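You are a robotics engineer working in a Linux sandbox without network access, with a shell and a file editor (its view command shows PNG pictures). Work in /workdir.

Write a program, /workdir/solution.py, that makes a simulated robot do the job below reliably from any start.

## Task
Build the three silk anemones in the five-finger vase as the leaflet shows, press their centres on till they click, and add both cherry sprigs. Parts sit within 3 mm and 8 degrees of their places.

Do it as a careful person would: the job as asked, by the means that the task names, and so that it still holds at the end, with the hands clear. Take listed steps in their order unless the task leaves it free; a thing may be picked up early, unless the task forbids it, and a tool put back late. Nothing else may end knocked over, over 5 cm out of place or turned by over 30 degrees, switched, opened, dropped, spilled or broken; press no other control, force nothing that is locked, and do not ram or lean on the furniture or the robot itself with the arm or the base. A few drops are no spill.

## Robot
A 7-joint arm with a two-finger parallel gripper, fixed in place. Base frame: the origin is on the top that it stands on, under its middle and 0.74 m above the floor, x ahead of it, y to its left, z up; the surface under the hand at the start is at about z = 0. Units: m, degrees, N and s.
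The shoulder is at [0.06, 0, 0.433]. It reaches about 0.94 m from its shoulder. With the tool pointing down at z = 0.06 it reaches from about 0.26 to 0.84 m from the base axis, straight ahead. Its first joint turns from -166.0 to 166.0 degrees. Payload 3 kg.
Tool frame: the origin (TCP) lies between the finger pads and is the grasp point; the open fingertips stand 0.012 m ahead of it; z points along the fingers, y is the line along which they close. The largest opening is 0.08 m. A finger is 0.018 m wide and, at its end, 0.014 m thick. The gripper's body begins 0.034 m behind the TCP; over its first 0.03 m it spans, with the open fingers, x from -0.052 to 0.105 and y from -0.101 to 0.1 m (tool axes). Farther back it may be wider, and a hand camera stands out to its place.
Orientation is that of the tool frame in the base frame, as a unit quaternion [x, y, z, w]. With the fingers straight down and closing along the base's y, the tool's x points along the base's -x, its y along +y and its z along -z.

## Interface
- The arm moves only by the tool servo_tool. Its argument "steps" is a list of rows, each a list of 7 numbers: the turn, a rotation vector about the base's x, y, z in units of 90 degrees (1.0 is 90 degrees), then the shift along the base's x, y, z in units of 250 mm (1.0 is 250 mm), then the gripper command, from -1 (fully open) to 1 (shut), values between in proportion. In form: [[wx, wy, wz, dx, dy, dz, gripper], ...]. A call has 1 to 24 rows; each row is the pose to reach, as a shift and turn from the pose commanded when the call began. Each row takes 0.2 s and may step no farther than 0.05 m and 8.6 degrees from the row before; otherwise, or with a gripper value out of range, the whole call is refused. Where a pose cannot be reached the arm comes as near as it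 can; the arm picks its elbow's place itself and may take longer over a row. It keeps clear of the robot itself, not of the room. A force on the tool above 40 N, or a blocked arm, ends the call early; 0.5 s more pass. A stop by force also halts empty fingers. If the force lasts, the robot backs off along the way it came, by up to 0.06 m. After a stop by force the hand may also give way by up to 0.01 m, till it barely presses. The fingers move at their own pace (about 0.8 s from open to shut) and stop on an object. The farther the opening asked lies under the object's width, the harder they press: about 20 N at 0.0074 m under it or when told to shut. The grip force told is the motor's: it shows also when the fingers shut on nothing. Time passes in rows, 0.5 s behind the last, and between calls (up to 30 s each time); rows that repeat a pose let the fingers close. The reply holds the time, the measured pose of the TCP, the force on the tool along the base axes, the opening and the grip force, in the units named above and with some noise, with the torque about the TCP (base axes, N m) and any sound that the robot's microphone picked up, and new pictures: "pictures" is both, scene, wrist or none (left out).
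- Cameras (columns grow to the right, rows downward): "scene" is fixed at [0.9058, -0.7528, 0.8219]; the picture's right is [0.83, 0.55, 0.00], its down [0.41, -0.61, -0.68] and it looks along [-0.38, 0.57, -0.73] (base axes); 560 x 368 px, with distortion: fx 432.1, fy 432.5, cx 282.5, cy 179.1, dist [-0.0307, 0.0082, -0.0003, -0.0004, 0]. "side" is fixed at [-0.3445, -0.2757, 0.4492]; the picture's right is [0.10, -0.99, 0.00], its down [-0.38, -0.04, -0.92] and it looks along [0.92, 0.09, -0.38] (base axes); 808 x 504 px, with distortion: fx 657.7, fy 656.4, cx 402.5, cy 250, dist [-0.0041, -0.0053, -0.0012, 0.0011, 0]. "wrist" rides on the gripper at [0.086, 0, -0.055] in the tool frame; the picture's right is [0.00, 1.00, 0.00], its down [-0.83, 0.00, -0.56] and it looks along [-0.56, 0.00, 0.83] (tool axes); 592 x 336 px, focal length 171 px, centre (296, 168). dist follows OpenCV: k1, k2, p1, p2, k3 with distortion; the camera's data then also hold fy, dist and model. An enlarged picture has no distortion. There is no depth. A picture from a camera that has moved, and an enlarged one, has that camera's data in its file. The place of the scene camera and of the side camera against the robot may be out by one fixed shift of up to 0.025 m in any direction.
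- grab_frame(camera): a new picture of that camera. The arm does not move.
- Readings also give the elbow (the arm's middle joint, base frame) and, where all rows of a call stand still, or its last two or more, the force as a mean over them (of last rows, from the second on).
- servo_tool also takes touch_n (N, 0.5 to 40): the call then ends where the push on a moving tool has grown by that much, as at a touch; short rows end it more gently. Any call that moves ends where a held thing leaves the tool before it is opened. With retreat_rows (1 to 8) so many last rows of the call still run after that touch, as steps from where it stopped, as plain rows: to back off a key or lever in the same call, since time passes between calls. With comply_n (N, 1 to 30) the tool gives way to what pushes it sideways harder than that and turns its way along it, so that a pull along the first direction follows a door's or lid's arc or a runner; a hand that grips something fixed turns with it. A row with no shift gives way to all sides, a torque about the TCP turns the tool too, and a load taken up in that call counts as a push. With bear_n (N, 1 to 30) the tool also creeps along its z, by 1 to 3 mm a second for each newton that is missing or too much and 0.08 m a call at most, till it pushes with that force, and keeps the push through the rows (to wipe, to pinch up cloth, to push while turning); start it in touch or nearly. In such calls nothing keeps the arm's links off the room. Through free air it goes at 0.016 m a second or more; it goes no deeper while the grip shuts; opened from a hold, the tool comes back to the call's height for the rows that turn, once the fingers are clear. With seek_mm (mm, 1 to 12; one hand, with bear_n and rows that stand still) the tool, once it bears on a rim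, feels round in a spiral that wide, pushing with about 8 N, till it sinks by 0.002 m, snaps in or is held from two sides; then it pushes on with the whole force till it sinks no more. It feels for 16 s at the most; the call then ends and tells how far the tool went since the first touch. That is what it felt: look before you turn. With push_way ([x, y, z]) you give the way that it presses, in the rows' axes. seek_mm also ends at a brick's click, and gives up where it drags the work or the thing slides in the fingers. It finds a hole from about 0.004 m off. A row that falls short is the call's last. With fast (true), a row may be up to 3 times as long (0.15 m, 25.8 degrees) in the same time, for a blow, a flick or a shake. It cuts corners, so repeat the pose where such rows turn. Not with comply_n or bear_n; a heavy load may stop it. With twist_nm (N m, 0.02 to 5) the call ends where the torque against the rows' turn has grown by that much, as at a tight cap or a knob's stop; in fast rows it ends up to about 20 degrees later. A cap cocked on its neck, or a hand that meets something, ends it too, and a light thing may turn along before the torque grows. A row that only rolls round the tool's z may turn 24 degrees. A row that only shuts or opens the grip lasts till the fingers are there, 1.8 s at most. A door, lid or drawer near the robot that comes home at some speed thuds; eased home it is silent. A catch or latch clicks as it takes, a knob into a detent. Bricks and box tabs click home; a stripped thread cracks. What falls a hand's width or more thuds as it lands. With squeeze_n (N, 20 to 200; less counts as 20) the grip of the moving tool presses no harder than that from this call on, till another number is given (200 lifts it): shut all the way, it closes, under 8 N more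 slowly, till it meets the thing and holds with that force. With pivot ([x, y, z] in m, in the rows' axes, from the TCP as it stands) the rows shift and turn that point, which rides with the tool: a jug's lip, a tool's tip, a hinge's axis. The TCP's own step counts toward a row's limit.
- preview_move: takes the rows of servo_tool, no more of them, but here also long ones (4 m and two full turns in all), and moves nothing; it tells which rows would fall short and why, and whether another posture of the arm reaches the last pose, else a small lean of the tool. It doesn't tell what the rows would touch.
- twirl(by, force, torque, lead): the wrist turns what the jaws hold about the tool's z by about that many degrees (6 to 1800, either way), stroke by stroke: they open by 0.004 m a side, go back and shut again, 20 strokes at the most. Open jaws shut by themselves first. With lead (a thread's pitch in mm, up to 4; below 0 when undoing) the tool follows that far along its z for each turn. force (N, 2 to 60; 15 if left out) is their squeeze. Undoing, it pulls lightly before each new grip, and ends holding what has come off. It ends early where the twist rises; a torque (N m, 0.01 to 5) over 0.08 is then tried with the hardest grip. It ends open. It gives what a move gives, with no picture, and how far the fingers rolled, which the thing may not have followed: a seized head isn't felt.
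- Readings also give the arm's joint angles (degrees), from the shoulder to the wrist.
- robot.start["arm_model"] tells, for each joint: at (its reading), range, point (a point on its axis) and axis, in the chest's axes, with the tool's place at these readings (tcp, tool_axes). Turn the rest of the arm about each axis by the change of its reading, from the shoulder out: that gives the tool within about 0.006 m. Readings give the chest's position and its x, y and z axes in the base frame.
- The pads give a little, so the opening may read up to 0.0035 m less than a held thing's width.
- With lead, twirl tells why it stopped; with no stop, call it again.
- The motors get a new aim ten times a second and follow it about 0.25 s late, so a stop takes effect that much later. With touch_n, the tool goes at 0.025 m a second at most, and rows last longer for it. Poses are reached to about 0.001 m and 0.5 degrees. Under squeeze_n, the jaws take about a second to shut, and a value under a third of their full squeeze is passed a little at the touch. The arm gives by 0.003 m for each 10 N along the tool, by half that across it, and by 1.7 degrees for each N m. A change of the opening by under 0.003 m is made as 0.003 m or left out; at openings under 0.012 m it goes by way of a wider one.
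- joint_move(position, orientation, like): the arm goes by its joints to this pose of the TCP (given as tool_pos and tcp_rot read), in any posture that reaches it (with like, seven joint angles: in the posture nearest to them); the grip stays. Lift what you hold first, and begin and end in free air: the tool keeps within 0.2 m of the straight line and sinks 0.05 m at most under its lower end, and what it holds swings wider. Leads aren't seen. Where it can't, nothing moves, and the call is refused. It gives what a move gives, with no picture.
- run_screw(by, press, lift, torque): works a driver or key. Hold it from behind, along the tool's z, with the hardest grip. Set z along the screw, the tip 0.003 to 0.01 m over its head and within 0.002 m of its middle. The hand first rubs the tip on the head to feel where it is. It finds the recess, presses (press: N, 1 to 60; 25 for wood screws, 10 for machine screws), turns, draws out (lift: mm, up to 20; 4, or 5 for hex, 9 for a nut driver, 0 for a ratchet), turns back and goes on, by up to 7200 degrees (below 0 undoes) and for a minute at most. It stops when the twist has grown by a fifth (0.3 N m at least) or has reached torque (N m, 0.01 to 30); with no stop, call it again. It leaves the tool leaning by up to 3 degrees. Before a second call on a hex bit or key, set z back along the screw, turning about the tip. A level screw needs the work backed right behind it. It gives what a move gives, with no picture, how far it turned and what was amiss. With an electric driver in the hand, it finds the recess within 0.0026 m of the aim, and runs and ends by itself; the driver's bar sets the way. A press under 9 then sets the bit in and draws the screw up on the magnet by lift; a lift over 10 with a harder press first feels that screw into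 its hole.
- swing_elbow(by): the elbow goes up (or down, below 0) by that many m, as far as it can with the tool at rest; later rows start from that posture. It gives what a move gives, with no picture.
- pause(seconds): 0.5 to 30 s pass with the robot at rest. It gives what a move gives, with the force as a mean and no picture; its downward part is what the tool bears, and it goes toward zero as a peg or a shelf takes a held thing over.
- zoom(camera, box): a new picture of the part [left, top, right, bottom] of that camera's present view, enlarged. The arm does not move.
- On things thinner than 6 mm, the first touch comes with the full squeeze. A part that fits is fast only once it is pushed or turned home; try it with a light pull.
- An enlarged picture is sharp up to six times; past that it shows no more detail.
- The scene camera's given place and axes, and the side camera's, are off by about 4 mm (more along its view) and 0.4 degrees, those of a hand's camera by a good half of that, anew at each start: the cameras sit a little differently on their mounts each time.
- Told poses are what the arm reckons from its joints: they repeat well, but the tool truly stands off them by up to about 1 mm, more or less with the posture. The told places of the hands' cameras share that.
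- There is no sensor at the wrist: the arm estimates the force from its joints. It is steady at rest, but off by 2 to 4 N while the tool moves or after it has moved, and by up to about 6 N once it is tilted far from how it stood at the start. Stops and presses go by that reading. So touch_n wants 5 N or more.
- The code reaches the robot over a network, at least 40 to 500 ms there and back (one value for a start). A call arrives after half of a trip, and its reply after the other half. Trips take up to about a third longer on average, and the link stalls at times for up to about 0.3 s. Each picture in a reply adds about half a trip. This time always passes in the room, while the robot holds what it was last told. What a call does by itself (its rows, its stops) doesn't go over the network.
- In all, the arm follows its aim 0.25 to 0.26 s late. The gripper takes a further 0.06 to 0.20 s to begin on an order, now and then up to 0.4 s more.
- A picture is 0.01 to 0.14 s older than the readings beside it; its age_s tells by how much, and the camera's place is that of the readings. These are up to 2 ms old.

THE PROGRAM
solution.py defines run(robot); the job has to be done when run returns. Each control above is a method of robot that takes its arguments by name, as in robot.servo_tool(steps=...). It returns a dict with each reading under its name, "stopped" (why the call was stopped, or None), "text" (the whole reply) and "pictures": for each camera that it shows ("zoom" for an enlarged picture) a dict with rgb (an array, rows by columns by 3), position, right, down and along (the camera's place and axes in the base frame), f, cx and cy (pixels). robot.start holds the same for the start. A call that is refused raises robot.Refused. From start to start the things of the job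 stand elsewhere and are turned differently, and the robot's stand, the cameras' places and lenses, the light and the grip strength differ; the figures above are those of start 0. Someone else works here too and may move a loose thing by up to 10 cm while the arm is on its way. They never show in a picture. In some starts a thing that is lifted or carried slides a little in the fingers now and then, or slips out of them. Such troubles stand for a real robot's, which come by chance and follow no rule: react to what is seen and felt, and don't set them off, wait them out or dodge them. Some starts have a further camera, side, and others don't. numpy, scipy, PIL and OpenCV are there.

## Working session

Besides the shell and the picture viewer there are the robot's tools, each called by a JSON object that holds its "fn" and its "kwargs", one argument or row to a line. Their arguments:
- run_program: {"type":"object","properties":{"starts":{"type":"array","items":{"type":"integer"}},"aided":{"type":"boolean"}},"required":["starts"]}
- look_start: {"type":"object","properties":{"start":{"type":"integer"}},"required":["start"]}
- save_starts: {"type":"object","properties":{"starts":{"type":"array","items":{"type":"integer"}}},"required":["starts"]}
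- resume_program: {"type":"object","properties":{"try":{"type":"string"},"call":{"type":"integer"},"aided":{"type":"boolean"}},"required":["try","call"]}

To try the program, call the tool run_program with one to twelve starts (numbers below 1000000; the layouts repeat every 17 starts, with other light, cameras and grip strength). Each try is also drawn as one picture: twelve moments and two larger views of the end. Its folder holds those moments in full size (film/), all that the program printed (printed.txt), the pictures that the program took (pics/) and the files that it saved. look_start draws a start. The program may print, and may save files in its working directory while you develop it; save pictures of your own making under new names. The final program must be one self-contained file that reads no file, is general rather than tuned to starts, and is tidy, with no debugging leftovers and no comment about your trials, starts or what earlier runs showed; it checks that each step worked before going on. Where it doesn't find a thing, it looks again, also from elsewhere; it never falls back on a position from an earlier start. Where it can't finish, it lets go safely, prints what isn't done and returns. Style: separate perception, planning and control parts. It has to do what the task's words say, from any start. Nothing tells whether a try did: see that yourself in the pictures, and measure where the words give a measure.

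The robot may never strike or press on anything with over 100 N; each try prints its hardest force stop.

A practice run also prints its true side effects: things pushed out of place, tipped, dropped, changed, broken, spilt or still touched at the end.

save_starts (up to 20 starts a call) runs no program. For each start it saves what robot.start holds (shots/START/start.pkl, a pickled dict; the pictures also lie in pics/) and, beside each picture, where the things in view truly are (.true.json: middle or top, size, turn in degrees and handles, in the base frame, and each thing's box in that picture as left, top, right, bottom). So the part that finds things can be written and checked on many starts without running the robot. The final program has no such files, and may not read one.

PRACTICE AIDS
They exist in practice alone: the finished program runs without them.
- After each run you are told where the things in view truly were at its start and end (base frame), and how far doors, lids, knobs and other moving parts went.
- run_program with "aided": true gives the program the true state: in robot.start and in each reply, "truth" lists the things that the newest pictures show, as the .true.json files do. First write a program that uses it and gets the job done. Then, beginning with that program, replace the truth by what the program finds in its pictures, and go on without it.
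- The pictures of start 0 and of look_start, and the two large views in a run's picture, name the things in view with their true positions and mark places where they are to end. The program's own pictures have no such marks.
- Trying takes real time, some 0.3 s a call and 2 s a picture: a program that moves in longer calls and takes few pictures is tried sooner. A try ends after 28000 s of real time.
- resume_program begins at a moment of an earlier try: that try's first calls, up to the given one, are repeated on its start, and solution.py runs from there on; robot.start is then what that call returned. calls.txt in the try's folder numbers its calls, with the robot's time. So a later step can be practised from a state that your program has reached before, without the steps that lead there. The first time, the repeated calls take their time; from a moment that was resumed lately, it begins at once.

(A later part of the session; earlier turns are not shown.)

```bash
cd /workdir; cat dev/src/50_task.py
```

```text
# ======================================================================================
# The job
# ======================================================================================

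@dataclass(frozen=True)
class Step:
    tube: int
    kind: Kind
    colour: str

    def __str__(self):
        return f"{Part(self.kind, self.colour, None)} for tube {self.tube + 1}"


FLOWERS = {0: "red", 4: "blue", 2: "white"}    # tube and colour; the tall middle one is dressed last
STEPS = ([Step(2, LONG_STEM, "green"), Step(0, SHORT_STEM, "green"), Step(4, SHORT_STEM, "green")]
         + [Step(tube, kind, colour or petals)
            for kind, colour in ((CALYX, "green"), (LARGE_RING, None), (SMALL_RING, None), (CENTRE, "dark"))
            for tube, petals in FLOWERS.items()]
         + [Step(1, SPRIG, "pink"), Step(3, SPRIG, "pink")])


class Job:
    ATTEMPTS = 12

    def __init__(self, robot):
        self.first_pictures = [Picture(data) for data in robot.start["pictures"].values()]
        self.scene = Scene()
        self.mover = Mover(robot, self.scene)
        self.arm, self.planner, self.lookout = self.mover.arm, self.mover.planner, Lookout(self.mover)
        self.todo = list(STEPS)
        self.judged_vase = None      # where the vase stood when the parts round it were last judged
        self.failed_grasps, self.failed_placings = [], []    # the tool's rotations that didn't work in this step

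    # ---- picking up ----

    def restock(self, kind, colour, near=None):
        """Find the parts of this sort that are still needed but not known."""
        needed = sum(step.kind is kind and step.colour == colour and not self.placed(step) for step in self.todo)
        for _ in range(needed):
            if len(self.scene.stock(kind, colour)) >= needed or not self.lookout.find(kind, colour, near):
                break

    def plan_grasp(self, part, grasp, without=()):
        return self.planner.grasp(self.mover.space([part, *without]), part, grasp, self.arm.q, self.failed_grasps)

    def any_grasp(self, parts, without=()):
        """One of the parts and a plan for taking it, if only to move it; None if there is none."""
        grasps = chain(((part, grasp) for part in parts for grasp in grasps_of(part)),
                       ((part, grasp) for part in parts
                        for grasp in makeshift_grasps_of(part, self.mover.space([part, *without]).spheres)))
        options = ((part, self.plan_grasp(part, grasp, without)) for part, grasp in grasps)
        return next((option for option in options if option[1]), None)

    def in_the_way(self, part):
        """The loose parts round this one that keep the hand from it."""
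        others = sorted(self.scene.loose, key=lambda other: np.linalg.norm((other.middle - part.middle)[:2]))[1:5]
        if not self.any_grasp([part], others):
            return []
        for other in others[::-1]:
            rest = [kept for kept in others if kept is not other]
            if rest and self.any_grasp([part], rest):
                others = rest
        return others

    def choose(self, step, parts):
        """The part and the plan for taking it that serve best for both taking and placing."""
        best, placings = (np.inf, None, None), {}
        for part, grasp in sorted(((part, grasp) for part in parts for grasp in grasps_of(part)),
                                  key=lambda option: abs(pitch_of(option[1].held))):
            pitch = round(pitch_of(grasp.held))
            cost = abs(pitch) * 0.05
            if cost >= best[0] or not step.kind.pitches[0] <= pitch <= step.kind.pitches[1]:
                continue
            if pitch not in placings:
                placings[pitch] = self.plan_placing(step.tube, step.kind, grasp.held)
            cost += placings[pitch].cost if placings[pitch] else np.inf
            plan = cost < best[0] and self.plan_grasp(part, grasp)
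            if plan and cost + plan.cost < best[0]:
                best = (cost + plan.cost, part, plan)
        return best[1:]

    def pick(self, part, plan):
        arm, mover, kind, held = self.arm, self.mover, part.kind, part.spot.in_tool(plan.work)
        self.failed_grasps.append(plan.work.R)
        arm.grip(plan.opening)
        mover.travel(plan)
        in_sight = self.lookout.measure(part, 0.012)
        if not in_sight:
            self.lookout.confirm(part)
            mover.travel(plan)
        back = plan.ready.p - plan.work.p
        grasp = pose_holding(held, part.spot, plan.work.R)
        try:
            if not (arm.line(grasp.shifted(back * 0.6), rest=0, touch_n=8) and arm.line(grasp, touch_n=8)):
                arm.bumped |= arm.touched
                raise Missing(part, part.middle) if arm.touched else Trouble(f"the arm doesn't reach the {part}")
            if not self.lookout.measure(part, 0.004) and in_sight:
                raise Missing(part, part.middle)
            arm.settle(pose_holding(held, part.spot, plan.work.R))
            arm.grip(0.0)
            if not kind.widths[0] < arm.opening < kind.widths[1]:
                arm.grip(plan.opening)
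                raise Missing(part, part.middle)
            mover.part, mover.held = part, once_gripped(kind, part.spot.in_tool(arm.pose))
            self.scene.loose.remove(part)
            self.failed_grasps.pop()
        finally:
            arm.line(arm.aim.shifted(back), step=0.01)
        mover.check_hold()

    def set_down(self):
        """Leave the held part on a free place of the table; returns that place."""
        arm, mover, part, held = self.arm, self.mover, self.mover.part, self.mover.held
        plan = self.planner.setting_down(mover.space(), self.scene.table, part.kind, held, arm.q)
        mover.travel(plan)
        self.failed_grasps.append(plan.work.R)
        for _ in range(5):
            arm.line(plan.work, touch_n=6)
            place = held.in_base(arm.pose).at(part.kind.height / 2)
            mover.let_go()
            if part.kind in RINGS:    # the table pushes off a rim that clings to a pad
                arm.line(plan.work.shifted(UP * (lowest_height(UP @ plan.work.R) - plan.work.p[2])), step=0.003)
                arm.grip(Arm.FULL_OPENING)
            arm.line(plan.ready)
            if not mover.catches(part, held):
                return place
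        raise Trouble(f"the {part} doesn't leave the fingers")

    def shift(self, parts):
        """Move one of the parts to where, or turn it so that, it can be taken better; else one that is in the way."""
        option = self.any_grasp(parts) or self.any_grasp(self.in_the_way(parts[0]))
        if option is None:
            raise Missing(parts[0], parts[0].middle, "is out of the hand's reach")
        self.pick(*option)
        self.restock(option[0].kind, option[0].colour, self.set_down())

    def shut_in(self, part):
        """Whether the growing flowers would keep the hand from this part."""
        later = replace(self.scene, loose=[], stacks=[[] for _ in self.scene.stacks])
        for step in STEPS[:max(i for i, step in enumerate(STEPS) if step.kind is part.kind)]:
            later.stacks[step.tube].append(Part(step.kind, step.colour, later.seat(step.tube, step.kind)))
        space = Space(self.mover.kin, later.spheres(), later.walls())
        return not any(self.planner.grasp(space, part, grasp, self.arm.q) for grasp in grasps_of(part))

    def clear_tight_places(self):
        """Move away the parts that would get shut in; one that turns up elsewhere is judged anew."""
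        judged = set()
        for _ in range(4):
            for part in [part for part in self.scene.loose if not part.sunk and part not in judged]:
                judged.add(part)
                try:
                    if part in self.scene.loose and self.shut_in(part):
                        self.shift([part])
                except Trouble as trouble:
                    self.mend(trouble)

    def take_stock(self):
        """See that the parts which are still needed are known, and lie where they can be taken in their turn."""
        self.judged_vase = self.scene.vase
        for step in self.todo:
            self.restock(step.kind, step.colour)
        self.clear_tight_places()
        self.failed_grasps = []

    def take(self, step):
        """Get a part into the hand so that it can be put in place, or at least nearer to that."""
        if self.scene.vase is not self.judged_vase:
            self.take_stock()
        if not self.scene.stock(step.kind, step.colour):
            self.restock(step.kind, step.colour)
        parts = self.scene.stock(step.kind, step.colour)
        if not parts:
            raise Lost("it isn't to be seen")
        part, plan = self.choose(step, parts)
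        if plan:
            self.pick(part, plan)
        else:
            self.shift(parts)

    # ---- putting in place ----

    def placed(self, step):
        return any(part.kind is step.kind for part in self.scene.stacks[step.tube])

    def plan_placing(self, tube, kind, held, squeeze=0.0):
        scene, entry = self.scene, self.scene.entry(tube)
        home = (entry.foot - scene.seat(tube, kind).foot) @ entry.axis
        return self.planner.placing(self.mover.space(scene.stacks[tube][:1]), kind, held, entry,
                                    (least_depth(kind), home), self.arm.q, self.failed_placings, squeeze)

    def bring(self, tube):
        """Carry the held part over its place; the depth that it may go to, None if it can't be made out."""
        mover = self.mover
        for _ in range(4):
            if self.arm.opening < mover.part.kind.widths[0]:
                raise Trouble(f"the {mover.part} hangs askew in the fingers")
            plan, entry = self.plan_placing(tube, mover.part.kind, mover.held, 0.002), self.scene.entry(tube)
            if plan is None:
                raise Trouble(f"no way to put the {mover.part} in place")
            depth = (entry.foot - plan.work.to_base(mover.held.foot)) @ entry.axis
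            mover.travel(plan)
            moved = self.lookout.measure_held()
            if moved is None or moved < 0.004:
                return None if moved is None else depth
        return None

    def insert(self, tube, entry, depth, wary):
        """Lower the held part into the tube or onto the pin; whether it went far enough.

        When wary, the hand looks at the part on the way and backs out if it has moved in the fingers.
        """
        arm, mover, kind = self.arm, self.mover, self.mover.part.kind
        least = least_depth(kind)
        enough = max(least, depth - 0.009) if kind in RODS else least    # a rod that jams isn't in line with its tube

        def reached():
            mover.check_hold()
            return (entry.foot - arm.pose.to_base(mover.held.foot)) @ entry.axis

        def sound():
            return not wary or self.lookout.still_holds(tube, reached())
        level = pose_holding(mover.held, entry, arm.pose.R)
        above = level.shifted(entry.axis * ((arm.pose.p - level.p) @ entry.axis))
        near = level.shifted(entry.axis * 0.003)
        arm.line(above, rest=0)
        if not arm.line(near, step=0.005, touch_n=8):
            if reached() < -0.004 and arm.touched:
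                mover.held = Spot(mover.held.at(reached()), mover.held.axis)
        elif arm.settle(near) and sound():
            bottom = arm.aim.shifted(-entry.axis * (0.003 + depth))
            for _ in range(2):
                arm.line(bottom, step=0.004, touch_n=8)
                if not least < reached() < depth - 0.003:
                    break
            if reached() > enough - 0.0005 and sound():
                return True
        arm.line(above)
        mover.check_hold()
        return False

    def seated(self, step):
        """The step's part as it would sit home."""
        sunk = Vase.DEPTH - Vase.FUNNEL_DEPTH if step.kind in RODS else 0.0
        return Part(step.kind, step.colour, self.scene.seat(step.tube, step.kind), sunk)

    def release(self, step):
        """Let the part drop home and draw back; False if it has stayed in the fingers."""
        arm, mover, part, held = self.arm, self.mover, self.seated(step), self.mover.held
        mover.let_go()
        if part.kind in RINGS:    # the pin slowly draws off a rim that clings to a pad
            arm.pause(6.0)
        arm.line(arm.aim.shifted(part.spot.axis * HOVER), step=0.015)
        if self.lookout.sees_home(step.tube, part):
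            self.scene.stacks[step.tube].append(part)
            return True
        if not mover.catches(part, held):
            raise Missing(part, part.spot.foot)
        return False

    def place(self, step):
        doubts = 0
        for attempt in range(6):
            depth = self.bring(step.tube)
            entry = None if depth is None else self.lookout.measure_entry(step.tube)
            if entry and self.insert(step.tube, entry, depth, attempt < 4):
                if self.release(step):
                    return
                if step.kind in RINGS:
                    break
            self.failed_placings.append(self.arm.pose.R)
            doubts += depth is not None and (entry is None or step.kind in RODS)
            if doubts == 2:
                raise VaseMoved("the vase isn't where it was")
        raise Trouble(f"the {self.mover.part} doesn't go on")

    def press(self, tube):
        """Press the centre on till it clicks."""
        arm, stack = self.arm, self.scene.stacks[tube]
        centre, axis = stack[-1], stack[-1].spot.axis
        arm.grip(0.0)
        plan = self.planner.pressing(self.mover.space([stack[0], centre]),
                                     Spot(centre.spot.at(CENTRE.height), axis), arm.q)
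        self.mover.travel(plan)
        arm.line(plan.work.shifted(axis * 0.008))
        for force in (12, 16, 20, 25):
            arm.line(plan.work.shifted(-axis * 0.012), step=0.003, touch_n=force)
            if arm.clicked:
                break
        arm.line(plan.ready)
        if not arm.clicked:
            raise Missing(stack.pop(), centre.spot.foot)

    # ---- the order of the work ----

    def mend(self, trouble, step=None):
        """Bring the scene and the hand into a state from which the work can go on."""
        scene, part = self.scene, self.mover.part
        if self.arm.bumped or isinstance(trouble, VaseMoved):
            self.arm.bumped, self.judged_vase = False, None
            self.lookout.look_again(doubt_vase=True)
        if part is not None and not isinstance(trouble, VaseMoved):
            self.restock(part.kind, part.colour, self.set_down())
        elif isinstance(trouble, Missing):
            if trouble.part in scene.loose:
                scene.loose.remove(trouble.part)
            elif step and np.linalg.norm((trouble.near - scene.entry(step.tube).foot)[:2]) < 0.06:
                self.lookout.look_in_vase(step.tube, self.seated(step))
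            self.restock(trouble.part.kind, trouble.part.colour, trouble.near)

    def do_step(self, step):
        """Returns None when the step is done, else what kept it from being done."""
        trouble, self.failed_grasps, self.failed_placings, self.arm.clicked = None, [], [], False
        for _ in range(self.ATTEMPTS):
            try:
                if trouble or self.arm.bumped:
                    self.mend(trouble, step)
                    trouble = None
                if not self.placed(step) and self.mover.part is None:
                    self.take(step)
                if self.mover.part is not None:
                    self.place(step)
                if self.placed(step):
                    if step.kind is CENTRE and not self.arm.clicked:
                        self.press(step.tube)
                    return None
            except Lost as lost:
                return lost
            except Trouble as new:
                trouble = new
        return trouble or Trouble("it can't be taken so that it would go on")

    def empty_hand(self):
        """Put down whatever the hand still holds: on a free place, else gently on what lies under it."""
        arm, mover = self.arm, self.mover
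        with suppress(Trouble):
            if mover.part is not None:
                self.set_down()
        with suppress(Trouble):
            if mover.part is not None:
                start = arm.aim
                arm.line(start.shifted(UP * (0.02 - start.p[2])), touch_n=6)
                mover.let_go()
                arm.line(start)

    def run(self):
        try:
            self.lookout.survey(self.first_pictures)
        except Trouble as trouble:
            return print(f"Nothing is done: {trouble}.")
        spoilt = set()
        for step in STEPS:
            trouble = "the part under it is lacking" if step.tube in spoilt else self.do_step(step)
            self.todo.remove(step)
            if trouble:
                spoilt.add(step.tube)
                self.empty_hand()
                print(f"Not done: the {step}: {trouble}.")
        with suppress(Trouble):
            self.mover.withdraw()
        if not spoilt:
            print("Done: three anemones and two sprigs stand in the vase.")


def run(robot):
    Job(robot).run()
```

```bash
cd /workdir; cat dev/src/15_things.py dev/src/26_parts.py
```

```text
# ======================================================================================
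# The things of the job: their shapes, and what is known of where they are
# ======================================================================================

def balls(points, radius):
    points = np.reshape(points, (-1, 3))
    return np.column_stack([points, np.broadcast_to(radius, len(points))])


@dataclass(frozen=True, eq=False)
class Kind:
    """A round part; its outline is a list of (height, radius) from the foot up."""
    name: str
    outline: tuple
    hold: float              # the height on it to which the fingertips reach when it stands
    waist: float             # the height at which it is taken when it has fallen over
    widths: tuple            # the least and the most that the grip reads on it
    pitches: tuple           # the tool's pitches against its axis at which it can be seen and placed
    rise: float = 0.0        # the height of its hub, on which the next part rests
    play: float = 0.0        # how far it sits above the hub under it

    @property
    def height(self):
        return self.outline[-1][0]

    @property
    def radius(self):
        return max(radius for _, radius in self.outline)

    def radius_at(self, height):
        return np.interp(height, *np.transpose(self.outline))

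    @cached_property
    def spheres(self):
        """Spheres that cover the part as it stands at the origin."""
        found = []
        for height in np.linspace(0.001, self.height - 0.001, int(self.height / 0.004) + 2):
            radius = self.radius_at(height)
            if radius < 0.005:
                found.append(balls(UP * height, radius))
            else:
                found.append(balls(circle(UP * height, UP, radius - 0.001, int(radius / 0.0008)), 0.0015))
                found.append(balls(UP * height, min(radius, 0.008, self.height - height)))
        return np.vstack(found)


PIN_LENGTH, PIN_RADIUS, COLLAR_RADIUS, SHAFT_RADIUS = 0.0263, 0.0028, 0.0068, 0.0035


def stem_kind(name, length):
    seat = length - PIN_LENGTH
    outline = ((0, SHAFT_RADIUS), (seat - 0.0084, SHAFT_RADIUS), (seat - 0.0024, COLLAR_RADIUS), (seat, COLLAR_RADIUS),
               (seat + 1e-5, PIN_RADIUS), (length - 0.003, PIN_RADIUS), (length, 0.00135))
    return Kind(name, outline, hold=seat + 0.002, waist=length - 0.05, widths=(0.001, 0.012), pitches=(-95, 95))


LONG_STEM, SHORT_STEM = stem_kind("long stem", 0.154), stem_kind("short stem", 0.118)
SPRIG = Kind("sprig", ((0, SHAFT_RADIUS), (0.066, SHAFT_RADIUS), (0.07, 0.0095), (0.114, 0.0095)),
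             hold=0.099, waist=0.112, widths=(0.004, 0.023), pitches=(-30, 95))
CALYX = Kind("calyx", ((0, 0.009), (0.0025, 0.013), (0.01, 0.0137)),
             hold=0.002, waist=0.008, widths=(0.018, 0.031), pitches=(-60, 25), rise=0.01)
LARGE_RING = Kind("large ring", ((0, 0.013), (0.006, 0.022), (0.013, 0.028), (0.018, 0.03)),
                  hold=0.005, waist=0.015, widths=(0.045, 0.064), pitches=(-60, 14), rise=0.0036, play=0.0004)
SMALL_RING = Kind("small ring", ((0, 0.012), (0.006, 0.018), (0.012, 0.0215), (0.016, 0.0225)),
                  hold=0.007, waist=0.013, widths=(0.033, 0.049), pitches=(-60, 12), rise=0.0036, play=0.0003)
CENTRE = Kind("centre", ((0, 0.0084), (0.0135, 0.0085), (0.0165, 0.0074), (0.018, 0.0062), (0.019, 0.0046),
                         (0.0203, 0.0024)),
              hold=0.0094, waist=0.01, widths=(0.011, 0.021), pitches=(-60, 30), rise=0.02, play=0.001)
HUB_RADIUS, HOLE_RADIUS, COUNTERSINK = 0.0105, 0.0032, 0.0014
BEADS_HEIGHT, BEADS_RADIUS = 0.0125, 0.00975
STEMS, RINGS = (LONG_STEM, SHORT_STEM), (LARGE_RING, SMALL_RING)
RODS = STEMS + (SPRIG,)


@dataclass(eq=False)
class Part:
    kind: Kind
    colour: str
    spot: Spot
    sunk: float = 0.0        # how much of its foot is hidden in the rack or the vase

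    def __str__(self):
        return f"{self.colour} {self.kind.name}" if self.kind in RINGS else self.kind.name

    @property
    def middle(self):
        return self.spot.at(self.kind.height / 2)

    def spheres(self):
        local = self.kind.spheres
        return balls(self.spot.foot + local[:, :3] @ frame_about(self.spot.axis).T, local[:, 3])


@dataclass
class Fixture:
    """Something that stands on the table: its middle there and the heading of its long side."""
    middle: np.ndarray
    yaw: float

    @property
    def along(self):
        return heading(self.yaw)

    @property
    def across(self):
        return heading(self.yaw + np.pi / 2)

    def place(self, local):
        return self.middle + np.asarray(local) @ np.stack([self.along, self.across, UP])

    def local(self, points):
        return (points - self.middle) @ np.stack([self.along, self.across, UP], 1)

    def apart(self, other):
        """How far the ends of the two lie apart, either way round."""
        ends = np.array([(-0.1, 0, 0), (0.1, 0, 0)])
        return min(np.linalg.norm(self.place(ends) - other.place(way), axis=1).max() for way in (ends, -ends))

    def spheres(self):
        local = self.shape()
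        return balls(self.place(local[:, :3]), local[:, 3])


class Table(Fixture):
    HALF = np.array([0.6, 0.35])

    def room(self, points):
        """Distance from the nearest edge, below 0 off the table."""
        return (self.HALF - np.abs(self.local(points)[..., :2])).min(-1)

    def share(self, along, across):
        """The place at these shares of the way from the middle to the edges."""
        return self.place([*(self.HALF * [along, across]), 0.0])

    def grid(self, cell):
        corners = np.array([self.share(along, across)[:2] for along in (1, -1) for across in (1, -1)])
        return Grid(corners.min(0), corners.max(0), cell)


class Vase(Fixture):
    SIZE = (0.22, 0.076)
    MOUTHS = np.array([(-0.0839, 0, 0.07605), (-0.0418, 0, 0.0769), (0, 0, 0.0772),
                       (0.0418, 0, 0.0769), (0.0839, 0, 0.07605)])
    LEANS = np.radians([-15.2, -7.5, 0.0, 7.5, 15.2])
    RIM_RADIUS, FUNNEL_RADIUS, BORE_RADIUS, FUNNEL_DEPTH = 0.0115, 0.0066, 0.00407, 0.0026
    DEPTH = 0.0283

    def mouth(self, tube):
        lean = self.LEANS[tube]
        return Spot(self.place(self.MOUTHS[tube]), self.along * np.sin(lean) + UP * np.cos(lean))

    @classmethod
    def shape(cls):
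        found = [balls(segment([-0.06, 0, 0.02], [0.06, 0, 0.02], 0.012), 0.039),
                 balls([(-0.082, 0, 0.024), (0.082, 0, 0.024)], 0.031)]
        for tube in range(5):
            mouth = cls(np.zeros(3), 0.0).mouth(tube)
            found += [balls(mouth.at(np.array([-0.012, -0.02, -0.028])), 0.0125),
                      balls(circle(mouth.at(-0.002), mouth.axis, 0.01, 12), 0.0025)]
        return np.vstack(found)


class Rack(Fixture):
    SIZE, HEIGHT, DEPTH, BORE_RADIUS = (0.222, 0.044), 0.024, 0.018, 0.0042
    LEAN = 4.8      # degrees; as far as a rod can tip in its hole
    HOLES = np.arange(-2, 3) * 0.044

    def hole(self, index):
        return Spot(self.place([self.HOLES[index], 0, self.HEIGHT - self.DEPTH]), UP)

    @classmethod
    def shape(cls):
        length, width = np.subtract(cls.SIZE, 0.008)
        top = sheet(np.array([-length / 2, -width / 2, cls.HEIGHT - 0.004]), [length, 0, 0], [0, width, 0], 0.009)
        return np.vstack([balls(top, 0.006), balls(segment([-0.09, 0, 0.003], [0.09, 0, 0.003], 0.012), 0.023)])


class Leaflet(Fixture):
    """Its middle is that of the front edge; it leans back towards across."""
    WIDTH, DEPTH, TOP = 0.422, 0.19, np.array([0.0, 0.151, 0.265])

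    @classmethod
    def shape(cls):
        left, width = np.array([0.008 - cls.WIDTH / 2, 0.01, -0.005]), [cls.WIDTH - 0.016, 0, 0]
        back = left + [0, cls.DEPTH - 0.02, 0]
        return np.vstack([balls(sheet(left, width, cls.TOP, 0.02), 0.016),
                          balls(sheet(back, width, left + cls.TOP - back, 0.03), 0.02),
                          balls(sheet(left, width, back - left, 0.025), 0.016)])


def rod_edges(picture, spot, pieces, low, **traits):
    """The silhouette of convex pieces on one axis, from a height up; each piece has a weight."""
    edges = []
    for outline, weight in pieces:
        if outline[-1][0] > low + 0.002:
            cut = ((low, outline[0][1]),) + outline[1:] if outline[0][0] < low else outline
            edge = outline_edge(picture, spot, cut, **traits)
            keep = (edge.points - spot.foot) @ spot.axis > (low + 0.0005 if low else -1)
            for other, _ in pieces:
                if other is not outline and other[-1][0] > low + 0.002:
                    keep &= ~covered(picture, edge.points, spot, other)
            edges.append(replace(edge.only(keep), weight=weight))
    return edges


def foot_edge(picture, kind, spot):
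    """The end of a rod, as far as it shows past the rod's wider top."""
    top, traits = (kind.outline[2:], {"darker": True}) if kind is SPRIG else (kind.outline[1:], {"colour": "olive"})
    edge = circle_edge(picture, spot, 0.0005, SHAFT_RADIUS, 36, **traits)
    down = unit(picture.project(spot.foot) - picture.project(spot.at(0.01)))
    edge = replace(edge.only(edge.normals @ down > 0.4), weight=0.4)
    return edge.only(~covered(picture, edge.points, spot, top) & ~picture.behind_hand(edge.points))


def tip_edge(picture, kind, spot):
    """The end of a stem's pin; in the shade of the fingers it has no colour."""
    edge = outline_edge(picture, spot, kind.outline[5:], 32, darker=True)
    up = unit(picture.project(spot.at(kind.height)) - picture.project(spot.at(kind.height - 0.01)))
    return replace(edge.only(edge.normals @ up > 0.5), weight=0.3)


def foot_shows(picture, kind, spot, blockers):
    edge = foot_edge(picture, kind, spot)
    edge = edge.only(~hidden_by(blockers, picture.eye, edge.points))
    if edge.weight < 0.2 or not picture.inside(picture.project(edge.points), 3).all():
        return False
    found, strength = nearest_steps(picture, edge, 1.5)
    if edge.colour:
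        strength *= 1 - picture.sample(picture.colour("green"), found + 4 * edge.normals)
    return strength.mean() > 0.45


def stick_edges(picture, part, spot):
    """The edges of a stem or a sprig; where it stands in a hole, that hole's rim is one of them."""
    kind = part.kind
    if part.sunk:
        end = circle_edge(picture, spot, part.sunk, Rack.BORE_RADIUS, 24, darker=True, weight=0.5)
        end = end.only(~covered(picture, end.points, spot, ((part.sunk, SHAFT_RADIUS), (0.06, SHAFT_RADIUS)), 0.0)
                       & ~covered(picture, end.points, spot, kind.outline[2:], 0.002))
    else:
        end = foot_edge(picture, kind, spot)
    if kind in STEMS:
        shaft, collar, pin = ((0, SHAFT_RADIUS), kind.outline[1]), kind.outline[1:4], kind.outline[4:]
        ends = [end] if part.sunk else [end, tip_edge(picture, kind, spot)]
        return ends + rod_edges(picture, spot, [(shaft, 0.35), (collar, 0.3), (pin, 0.35)], part.sunk, colour="olive")
    head = outline_edge(picture, spot, kind.outline[2:], colour="pink", weight=0.3, rough=True)
    shaft = rod_edges(picture, spot, [(((0, 0.0037), (0.066, SHAFT_RADIUS)), 0.9)], part.sunk, darker=True)[0]
    return [end, head, shaft.only(~covered(picture, shaft.points, spot, kind.outline[2:], 0.003))]


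def centre_edges(picture, spot):
    """Its string of gold beads, and its dark outline away from them."""
    beads = circle_edge(picture, spot, BEADS_HEIGHT, BEADS_RADIUS, 48, colour="gold", beads=True, weight=0.7)
    body = outline_edge(picture, spot, CENTRE.outline, darker=True, weight=0.8)
    heights = (body.points - spot.foot) @ spot.axis
    return [beads.only(~hidden_by(balls(spot.at(np.array([0.006, 0.0115])), 0.0085), picture.eye, beads.points)),
            body.only((heights < 0.006) | (heights > 0.0145)), replace(body, rough=True, weight=0.3)]


def part_edges(picture, part, spot):
    """The edges of a part at this spot."""
    kind = part.kind
    if kind in RODS:
        return stick_edges(picture, part, spot)
    if kind is CENTRE:
        return centre_edges(picture, spot)
    facing = unit(picture.eye - spot.foot) @ spot.axis
    weight = min(1, 2 * abs(facing))
    hole = circle_edge(picture, spot, kind.rise if facing > 0 else COUNTERSINK, HOLE_RADIUS, 24,
                       darker=True, weight=0.4 * weight)
    if kind is CALYX and facing < -0.4:
        return [circle_edge(picture, spot, *kind.outline[1], 64, colour="green", weight=0.4), hole,
                circle_edge(picture, spot, 0.0, HOLE_RADIUS + COUNTERSINK, 32, weight=0.2)]
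    if kind is CALYX:
        rim = (circle_edge(picture, spot, kind.rise, 0.0135, 64) if facing > 0.4
               else outline_edge(picture, spot, kind.outline))
        return [replace(rim, colour="green", weight=0.6), hole]
    hub = circle_edge(picture, spot, kind.rise if facing > 0 else 0.0, HUB_RADIUS, 48, weight=0.6 * weight)
    petals = outline_edge(picture, spot, [(height - 0.001, radius - 0.001) for height, radius in kind.outline[1:]],
                          colour=part.colour if part.colour in COLOURS else "plain", weight=0.6, rough=True)
    return [petals] + [edge.only(seen_through(picture, edge.points, spot, kind.height - 0.001, kind.radius - 0.001)
                                 | (facing < 0)) for edge in (hub, hole)]


def fit_part(part, pictures, frame, spread, radius, blockers=()):
    """Where the pictures show the part, and the fit."""
    fit = Fit(lambda picture, move: part_edges(picture, part, part.spot.in_base(move)),
              pictures, frame, spread, blockers=blockers).run(radius)
    return part.spot.in_base(fit.move), fit


def fit_resting(part, picture, radius, blockers):
    """Fit a part on the table or in the rack; a rod that has dropped back into its hole may lean there."""
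    upright = part.spot.axis[2] > 0.9
    lean, spin = 1.5 if part.sunk else 0.0, 0.0 if upright else 4.0
    frame = Pose(part.spot.at(part.sunk) if upright else part.middle, np.eye(3))

    def fit_at(spot):
        return fit_part(replace(part, spot=spot), [picture], frame, [radius / 2, radius / 2, 0.0002, lean, lean, spin],
                        radius, blockers)
    first = fit_at(part.spot)
    if not part.sunk or first[1].support > 0.6:
        return first
    axes = unit(UP + heading(YAWS[::4]) * np.tan(np.radians(Rack.LEAN)))
    best = max((fit_at(Spot(frame.p - axis * part.sunk, axis)) for axis in axes), key=lambda found: found[1].score)
    return best if best[1].score > first[1].score + 0.15 else first


def blossoms_show(picture, spot):
    """Whether a sprig's head shows at this spot; from above it hides the shaft."""
    return np.mean(picture.colour_at("pink", circle(spot.at(0.1), spot.axis, 0.006, 16), 0.0)) > 0.4


def fit_from(part, start, picture, spread, radius, blockers=()):
    """Fit a held part, beginning with it at this spot."""
    fit = Fit(lambda picture, move: part_edges(picture, part, start.in_base(move)), [picture], picture.tool, spread,
              blockers=blockers)
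    fit.search(radius).refine((9, 7, 6, 5, 4, 3, 2.5, 2))
    return start.in_base(fit.move), fit


def swung(spot, tool, roll, swing):
    """The spot turned between the fingers by these degrees."""
    R = turn(tool.R @ np.radians([roll, swing, 0]))
    return spot.in_base(Pose(tool.p - R @ tool.p, R))


def slid(kind, spot, picture, length):
    """A held rod slid down by this length and swung so that its foot shows at the same place."""
    sight, grip = unit(spot.foot - picture.eye), spot.at(kind.hold)
    foot = spot.foot + sight * length / max(-sight @ spot.axis, 0.3)
    return Spot(foot, unit(grip - foot))


def fit_held_rod(part, picture, blockers):
    """The nearest swing at which the rod's foot shows; a stem's collar and tip then tell how far it has slid."""
    def sound(found):
        return found[1].support > SURE and foot_shows(picture, part.kind, found[0], blockers)
    first = fit_part(part, [picture], picture.tool, [0.001, 0.0007, 0.001, 1.5, 2, 0], 0.005, blockers)
    others = (fit_from(part, swung(part.spot, picture.tool, 0, swing), picture, [0.002, 0.002, 0.004, 3, 3, 0], 0.004,
                       blockers) for size in range(0, 28, 3) for swing in {size, -size})
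    better = (other for other in others if other[1].merit > first[1].merit + 0.08)
    spot, fit = best = next(filter(sound, chain([first], better)), first)
    for length in np.arange(-0.008, 0.021, 0.004) if part.kind in STEMS and fit.support < 0.85 else ():
        other = fit_from(part, slid(part.kind, spot, picture, length), picture, [0.001] * 3 + [1, 1, 0], 0.002,
                         blockers)
        if sound(other) and other[1].merit > max(fit.merit + 0.1, best[1].merit):
            best = other
    return best


def fit_held(part, picture, blockers):
    """Where the part sits in the fingers; it may have slid or swung since it was last seen."""
    if part.kind in RODS:
        return fit_held_rod(part, picture, blockers)
    spot, best = fit_part(part, [picture], picture.tool, [0.002, 0.0007, 0.001, 1.5, 4, 0], 0.005)
    score = best.score + 0.06
    for roll, swing in [(roll, swing) for swing in (0, -16, 16, -32, 32) for roll in (0, -12, 12)]:
        if best.support > 0.72:
            break
        other, fit = fit_from(part, swung(part.spot, picture.tool, roll, swing), picture,
                              [0.005, 0.002, 0.005, 12, 12, 0], 0.012)
        if fit.score - 0.002 * abs(swing) > score:
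            spot, best, score = other, fit, fit.score - 0.002 * abs(swing)
    return spot, best


def shaft_share(part, picture, points, blockers):
    """The share of these places at which a rod like this one shows; a half if they are out of sight."""
    points = points[~picture.behind_hand(points, 0.0015) & ~hidden_by(blockers, picture.eye, points)
                    & picture.inside(picture.project(points))]
    if len(points) < 3:
        return 0.5
    if part.kind in STEMS:
        return np.mean(picture.colour_at("olive", points) > 0.4)
    side = unit(np.cross(part.spot.axis, picture.eye - points[0])) * 0.0065
    middle, left, right, bark = (picture.sample(picture.tones, picture.project(where))[:, 2] for where in (
        points, points - side, points + side, part.spot.at(part.sunk + np.linspace(0.002, 0.03, 15))))
    stands_out = (middle < np.minimum(left, right) - 0.15) | (middle < np.maximum(left, right) - 0.6)
    return np.mean(stands_out & (middle < np.percentile(bark, 80) + 0.25) | (picture.colour_at("pink", points) > 0.4))


def still_held(part, picture, blockers):
    """False where the picture shows that the held part has left its spot: a rod has to end where it should."""
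    if part.kind in RODS:
        end, axis = part.spot.at(part.sunk), part.spot.axis
        beyond = unit(np.cross(axis, np.cross(picture.eye - end, axis)))
        own, past = (shaft_share(part, picture, segment(end + way * near, end + way * far, 0.0007), blockers)
                     for way, near, far in ((axis, 0.002, 0.012), (beyond, 0.0075, 0.011)))
        return own >= 0.5 >= past
    spot, fit = fit_part(part, [picture], picture.tool, [0.002, 0.001, 0.001, 3, 4, 0], 0.005)
    return fit.support > 0.3 and np.linalg.norm(np.cross(spot.foot - part.spot.foot, part.spot.axis)) < 0.003


def fit_mouth(mouth, pictures, radius, blockers=()):
    fit = Fit(lambda picture, move: mouth_edges(picture, mouth.in_base(move)), pictures,
              Pose(mouth.foot, np.eye(3)), [radius / 2, radius / 2, 0.0002, 0, 0, 0], blockers=blockers).run(radius)
    return mouth.in_base(fit.move), fit


def fit_pin(stack, pictures, radius, blockers=()):
    """Fit the stem by its pin and by the topmost of the parts on it."""
    stem, top = stack[0], stack[-1]

    def edges_of(picture, move):
        spot = stem.spot.in_base(move)
        if top is stem:
            return part_edges(picture, stem, spot)
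        pin = stem.kind.outline[4:]
        low = (top.spot.at(top.kind.rise) - stem.spot.foot) @ stem.spot.axis
        edges = rod_edges(picture, spot, [(pin, 1.0)], low, colour="green")
        return edges + [replace(edge, weight=edge.weight * 0.5).only(~covered(picture, edge.points, spot, pin))
                        for edge in part_edges(picture, top, top.spot.in_base(move))]
    frame = Pose(stem.spot.at(stem.sunk), frame_about(stem.spot.axis))
    spread = [radius / 4, radius / 4, 0.0003, 0.7, 0.7, 0]
    return max((Fit(edges_of, pictures, frame, spread, blockers=blockers).run(reach) for reach in (radius, radius / 3)),
               key=lambda fit: fit.support)


def sits_home(part, stack, pictures, blockers):
    """Whether the pictures show the part at its spot on top of the stack, or in the empty tube."""
    if part.kind is SPRIG:
        return all(blossoms_show(picture, part.spot) for picture in pictures)
    frame = Pose(part.spot.at(part.sunk), frame_about(part.spot.axis))
    if part.kind in STEMS:
        return fit_part(part, pictures, frame, [0.0005, 0.0005, 0.002, 1, 1, 0], 0.006, blockers)[1].support > 0.35
    stem, bare = stack[0], part.kind is not CENTRE

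    def edges_of(picture, move):
        return [edge.only(~(bare & covered(picture, edge.points, stem.spot, stem.kind.outline[4:])))
                for edge in part_edges(picture, part, part.spot.in_base(move))]
    aside = 0.0004 * len(pictures)
    fit = Fit(edges_of, pictures, frame, [aside, aside, 0.004, 2, 2, 0], blockers=blockers).run(0.006)
    spot = part.spot.in_base(fit.move)
    height = (spot.foot - part.spot.foot) @ part.spot.axis
    return (fit.support > 0.35 and angle_between(spot.axis, part.spot.axis) < 10
            and (abs(height) < 0.0023 if bare else -0.004 < height < 0.008))


def resting_spots(kind, place, pictures):
    """The ways in which a part that shows at this place may lie there, the likeliest first."""
    if kind in RODS:
        seen_at, test = (0.092, ("bark", 0.005, 0.06)) if kind is SPRIG else (kind.height / 2, ("green", 0.01, 0.11))
        spots = [Spot(place + UP * 0.006 - axis * seen_at, axis) for axis in heading(np.radians(range(0, 360, 4)))]
        evidence = np.array([rod_evidence(pictures, spot, *test) for spot in spots])
        evidence = ndimage.gaussian_filter1d(evidence, 1.5, mode="wrap")
        peaks = np.flatnonzero(evidence == ndimage.maximum_filter1d(evidence, 15, mode="wrap"))
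        return [Spot(spots[i].at(slide), spots[i].axis)
                for i in peaks[np.argsort(-evidence[peaks])[:2]] for slide in (0.0, -0.022, 0.022)]
    tilts, sides = (np.radians([40, 75, 105, 140]), YAWS[::4]) if kind in RINGS else ([np.pi / 2], YAWS[::2])
    axes = [UP, -UP] + [UP * np.cos(tilt) + side * np.sin(tilt) for tilt in tilts for side in heading(sides)]
    return [resting(kind, place, axis) for axis in axes]


def resting(kind, middle, axis):
    """The spot at which the part lies on the table with its middle over a place."""
    lowest = min(height * axis[2] - radius * np.hypot(*axis[:2]) for height, radius in kind.outline)
    return Spot((middle - axis * kind.height / 2) * [1, 1, 0] - UP * lowest, axis)


def petals_match(ring, pictures):
    """Whether petals of the ring's colour reach as far as its rim, and no farther."""
    def share(grow):
        rim = circle(ring.spot.at(ring.kind.height - 0.002), ring.spot.axis, ring.kind.radius + grow, 24)
        return np.mean([picture.sample(likeness(picture, ring.colour), picture.project(rim)) for picture in pictures])
    return share(-0.005) > 0.45 > share(0.004)


def fit_freely(part, pictures, spread, blockers):
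    """Move the part from a rough guess to where the pictures show it; how well they bear that out.

    Each picture rates the fit by itself, as views from different postures differ by a millimetre or two.
    """
    frame = Pose(part.middle, np.eye(3))
    fit = fit_part(part, pictures, frame, spread, 0.016, blockers)[1]
    part.spot = part.spot.in_base(fit.refine((6, 5, 4, 3, 2.5, 2)).move)
    views = [fit_part(part, [picture], frame, [0.001] * 3 + [2] * 3, 0.003, blockers)[1] for picture in pictures]
    return np.mean([view.score for view in views]) * (min(view.support for view in views) > 0.25)


def fit_perched(seated, pictures, blockers):
    """The part as it lies on its flower, off its seat; None if it doesn't show there."""
    above, axis = seated.spot.at(0.01), seated.spot.axis
    parts = [replace(seated, spot=Spot(foot, axis)) for foot in (above, *circle(above, axis, seated.kind.radius, 8))]
    ratings = [fit_freely(part, pictures, [0.008] * 3 + [12] * 3, blockers)
               * (np.linalg.norm(part.middle - seated.middle) > 0.009) for part in parts]
    return parts[np.argmax(ratings)] if max(ratings) > 0.55 else None


def fit_fallen(kind, colour, spots, pictures, blockers):
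    """The part as it lies on the table, fitted from the best of several first guesses; None if none holds."""
    found, score = None, 0.3
    spreads = [[0.008, 0.008, 0.001, 1.5, 1.5, 6], [0.008] * 3 + [6] * 3] if kind in RODS else [[0.008] * 3 + [12] * 3]
    for spread, start in product(spreads, spots):
        part = Part(kind, colour, start)
        rating = fit_freely(part, pictures, spread, blockers)
        lowest = part.spheres()[:, 2].min()
        rating -= 30 * max(lowest - 0.003, -0.002 - lowest, 0.0)
        if rating > score and (kind not in RINGS or petals_match(part, pictures)):
            found, score = part, rating
        if score > 0.75:
            break
    if found and found.spheres()[:, 2].min() < 0.003:
        axis = found.spot.axis
        found.spot = resting(kind, found.middle, UP * np.sign(axis[2]) if abs(axis[2]) > 0.985 else axis)
    return found


# ======================================================================================
# Perception: what is known of the room
# ======================================================================================

@dataclass
class Scene:
    table: Table = None
    vase: Vase = None
    rack: Rack = None
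    leaflet: Leaflet = None
    loose: list = field(default_factory=list)
    stacks: list = field(default_factory=lambda: [[] for _ in range(5)])   # what each tube holds, from below

    @property
    def parts(self):
        return self.loose + [part for stack in self.stacks for part in stack]

    @property
    def known(self):
        return all(thing is not None for thing in (self.vase, self.rack, self.leaflet))

    def stock(self, kind, colour):
        return [part for part in self.loose if part.kind is kind and part.colour == colour]

    def spheres(self, without=()):
        things = [thing for thing in [self.vase, self.rack, self.leaflet] + self.parts
                  if thing is not None and not any(thing is other for other in without)]
        return np.vstack([thing.spheres() for thing in things])

    def screens(self, without=()):
        """What may hide a thing from the camera."""
        return np.vstack([robot_stand(), self.spheres(without) + [0, 0, 0, 0.001]])

    def walls(self):
        """The room's walls run along the table behind the leaflet and past the end it stands at."""
        table = self.table
        along, across, _ = np.sign(table.local(self.leaflet.middle + self.leaflet.across * Leaflet.DEPTH))
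        plate = np.array(STAND)[CORNERS, np.arange(3)]
        end = max(Table.HALF[0] + 0.07, (along * table.local(plate)[:, 0]).max() + 0.03)
        return [(table.share(0, across), -across * table.across),
                (table.place([along * end, 0, 0]), -along * table.along)]

    def entry(self, tube):
        """What the next part of this tube goes to first: the mouth, or the tip of the stem's pin."""
        stack = self.stacks[tube]
        return Spot(stack[0].spot.at(stack[0].kind.height), stack[0].spot.axis) if stack else self.vase.mouth(tube)

    def seat(self, tube, kind):
        """Where the next part of this tube belongs."""
        stack = self.stacks[tube]
        if not stack:
            mouth = self.vase.mouth(tube)
            return Spot(mouth.at(-Vase.DEPTH), mouth.axis)
        stem = stack[0]
        below = sum(part.kind.rise + part.kind.play for part in stack)
        return Spot(stem.spot.at(stem.kind.height - PIN_LENGTH + below + kind.play), stem.spot.axis)

    def move_stack(self, tube, move):
        for part in self.stacks[tube]:
            part.spot = part.spot.in_base(move)

    def move_vase(self, vase):
        """The vase is the same either way round; it keeps the nearer of the two headings."""
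        self.vase = self.vase or vase
        spin = turn(UP * ((vase.yaw - self.vase.yaw + np.pi / 2) % np.pi - np.pi / 2))
        move = Pose(vase.middle - spin @ self.vase.middle, spin)
        self.vase = Vase(vase.middle, self.vase.yaw + rotvec_of(spin)[2])
        for tube in range(5):
            self.move_stack(tube, move)
```

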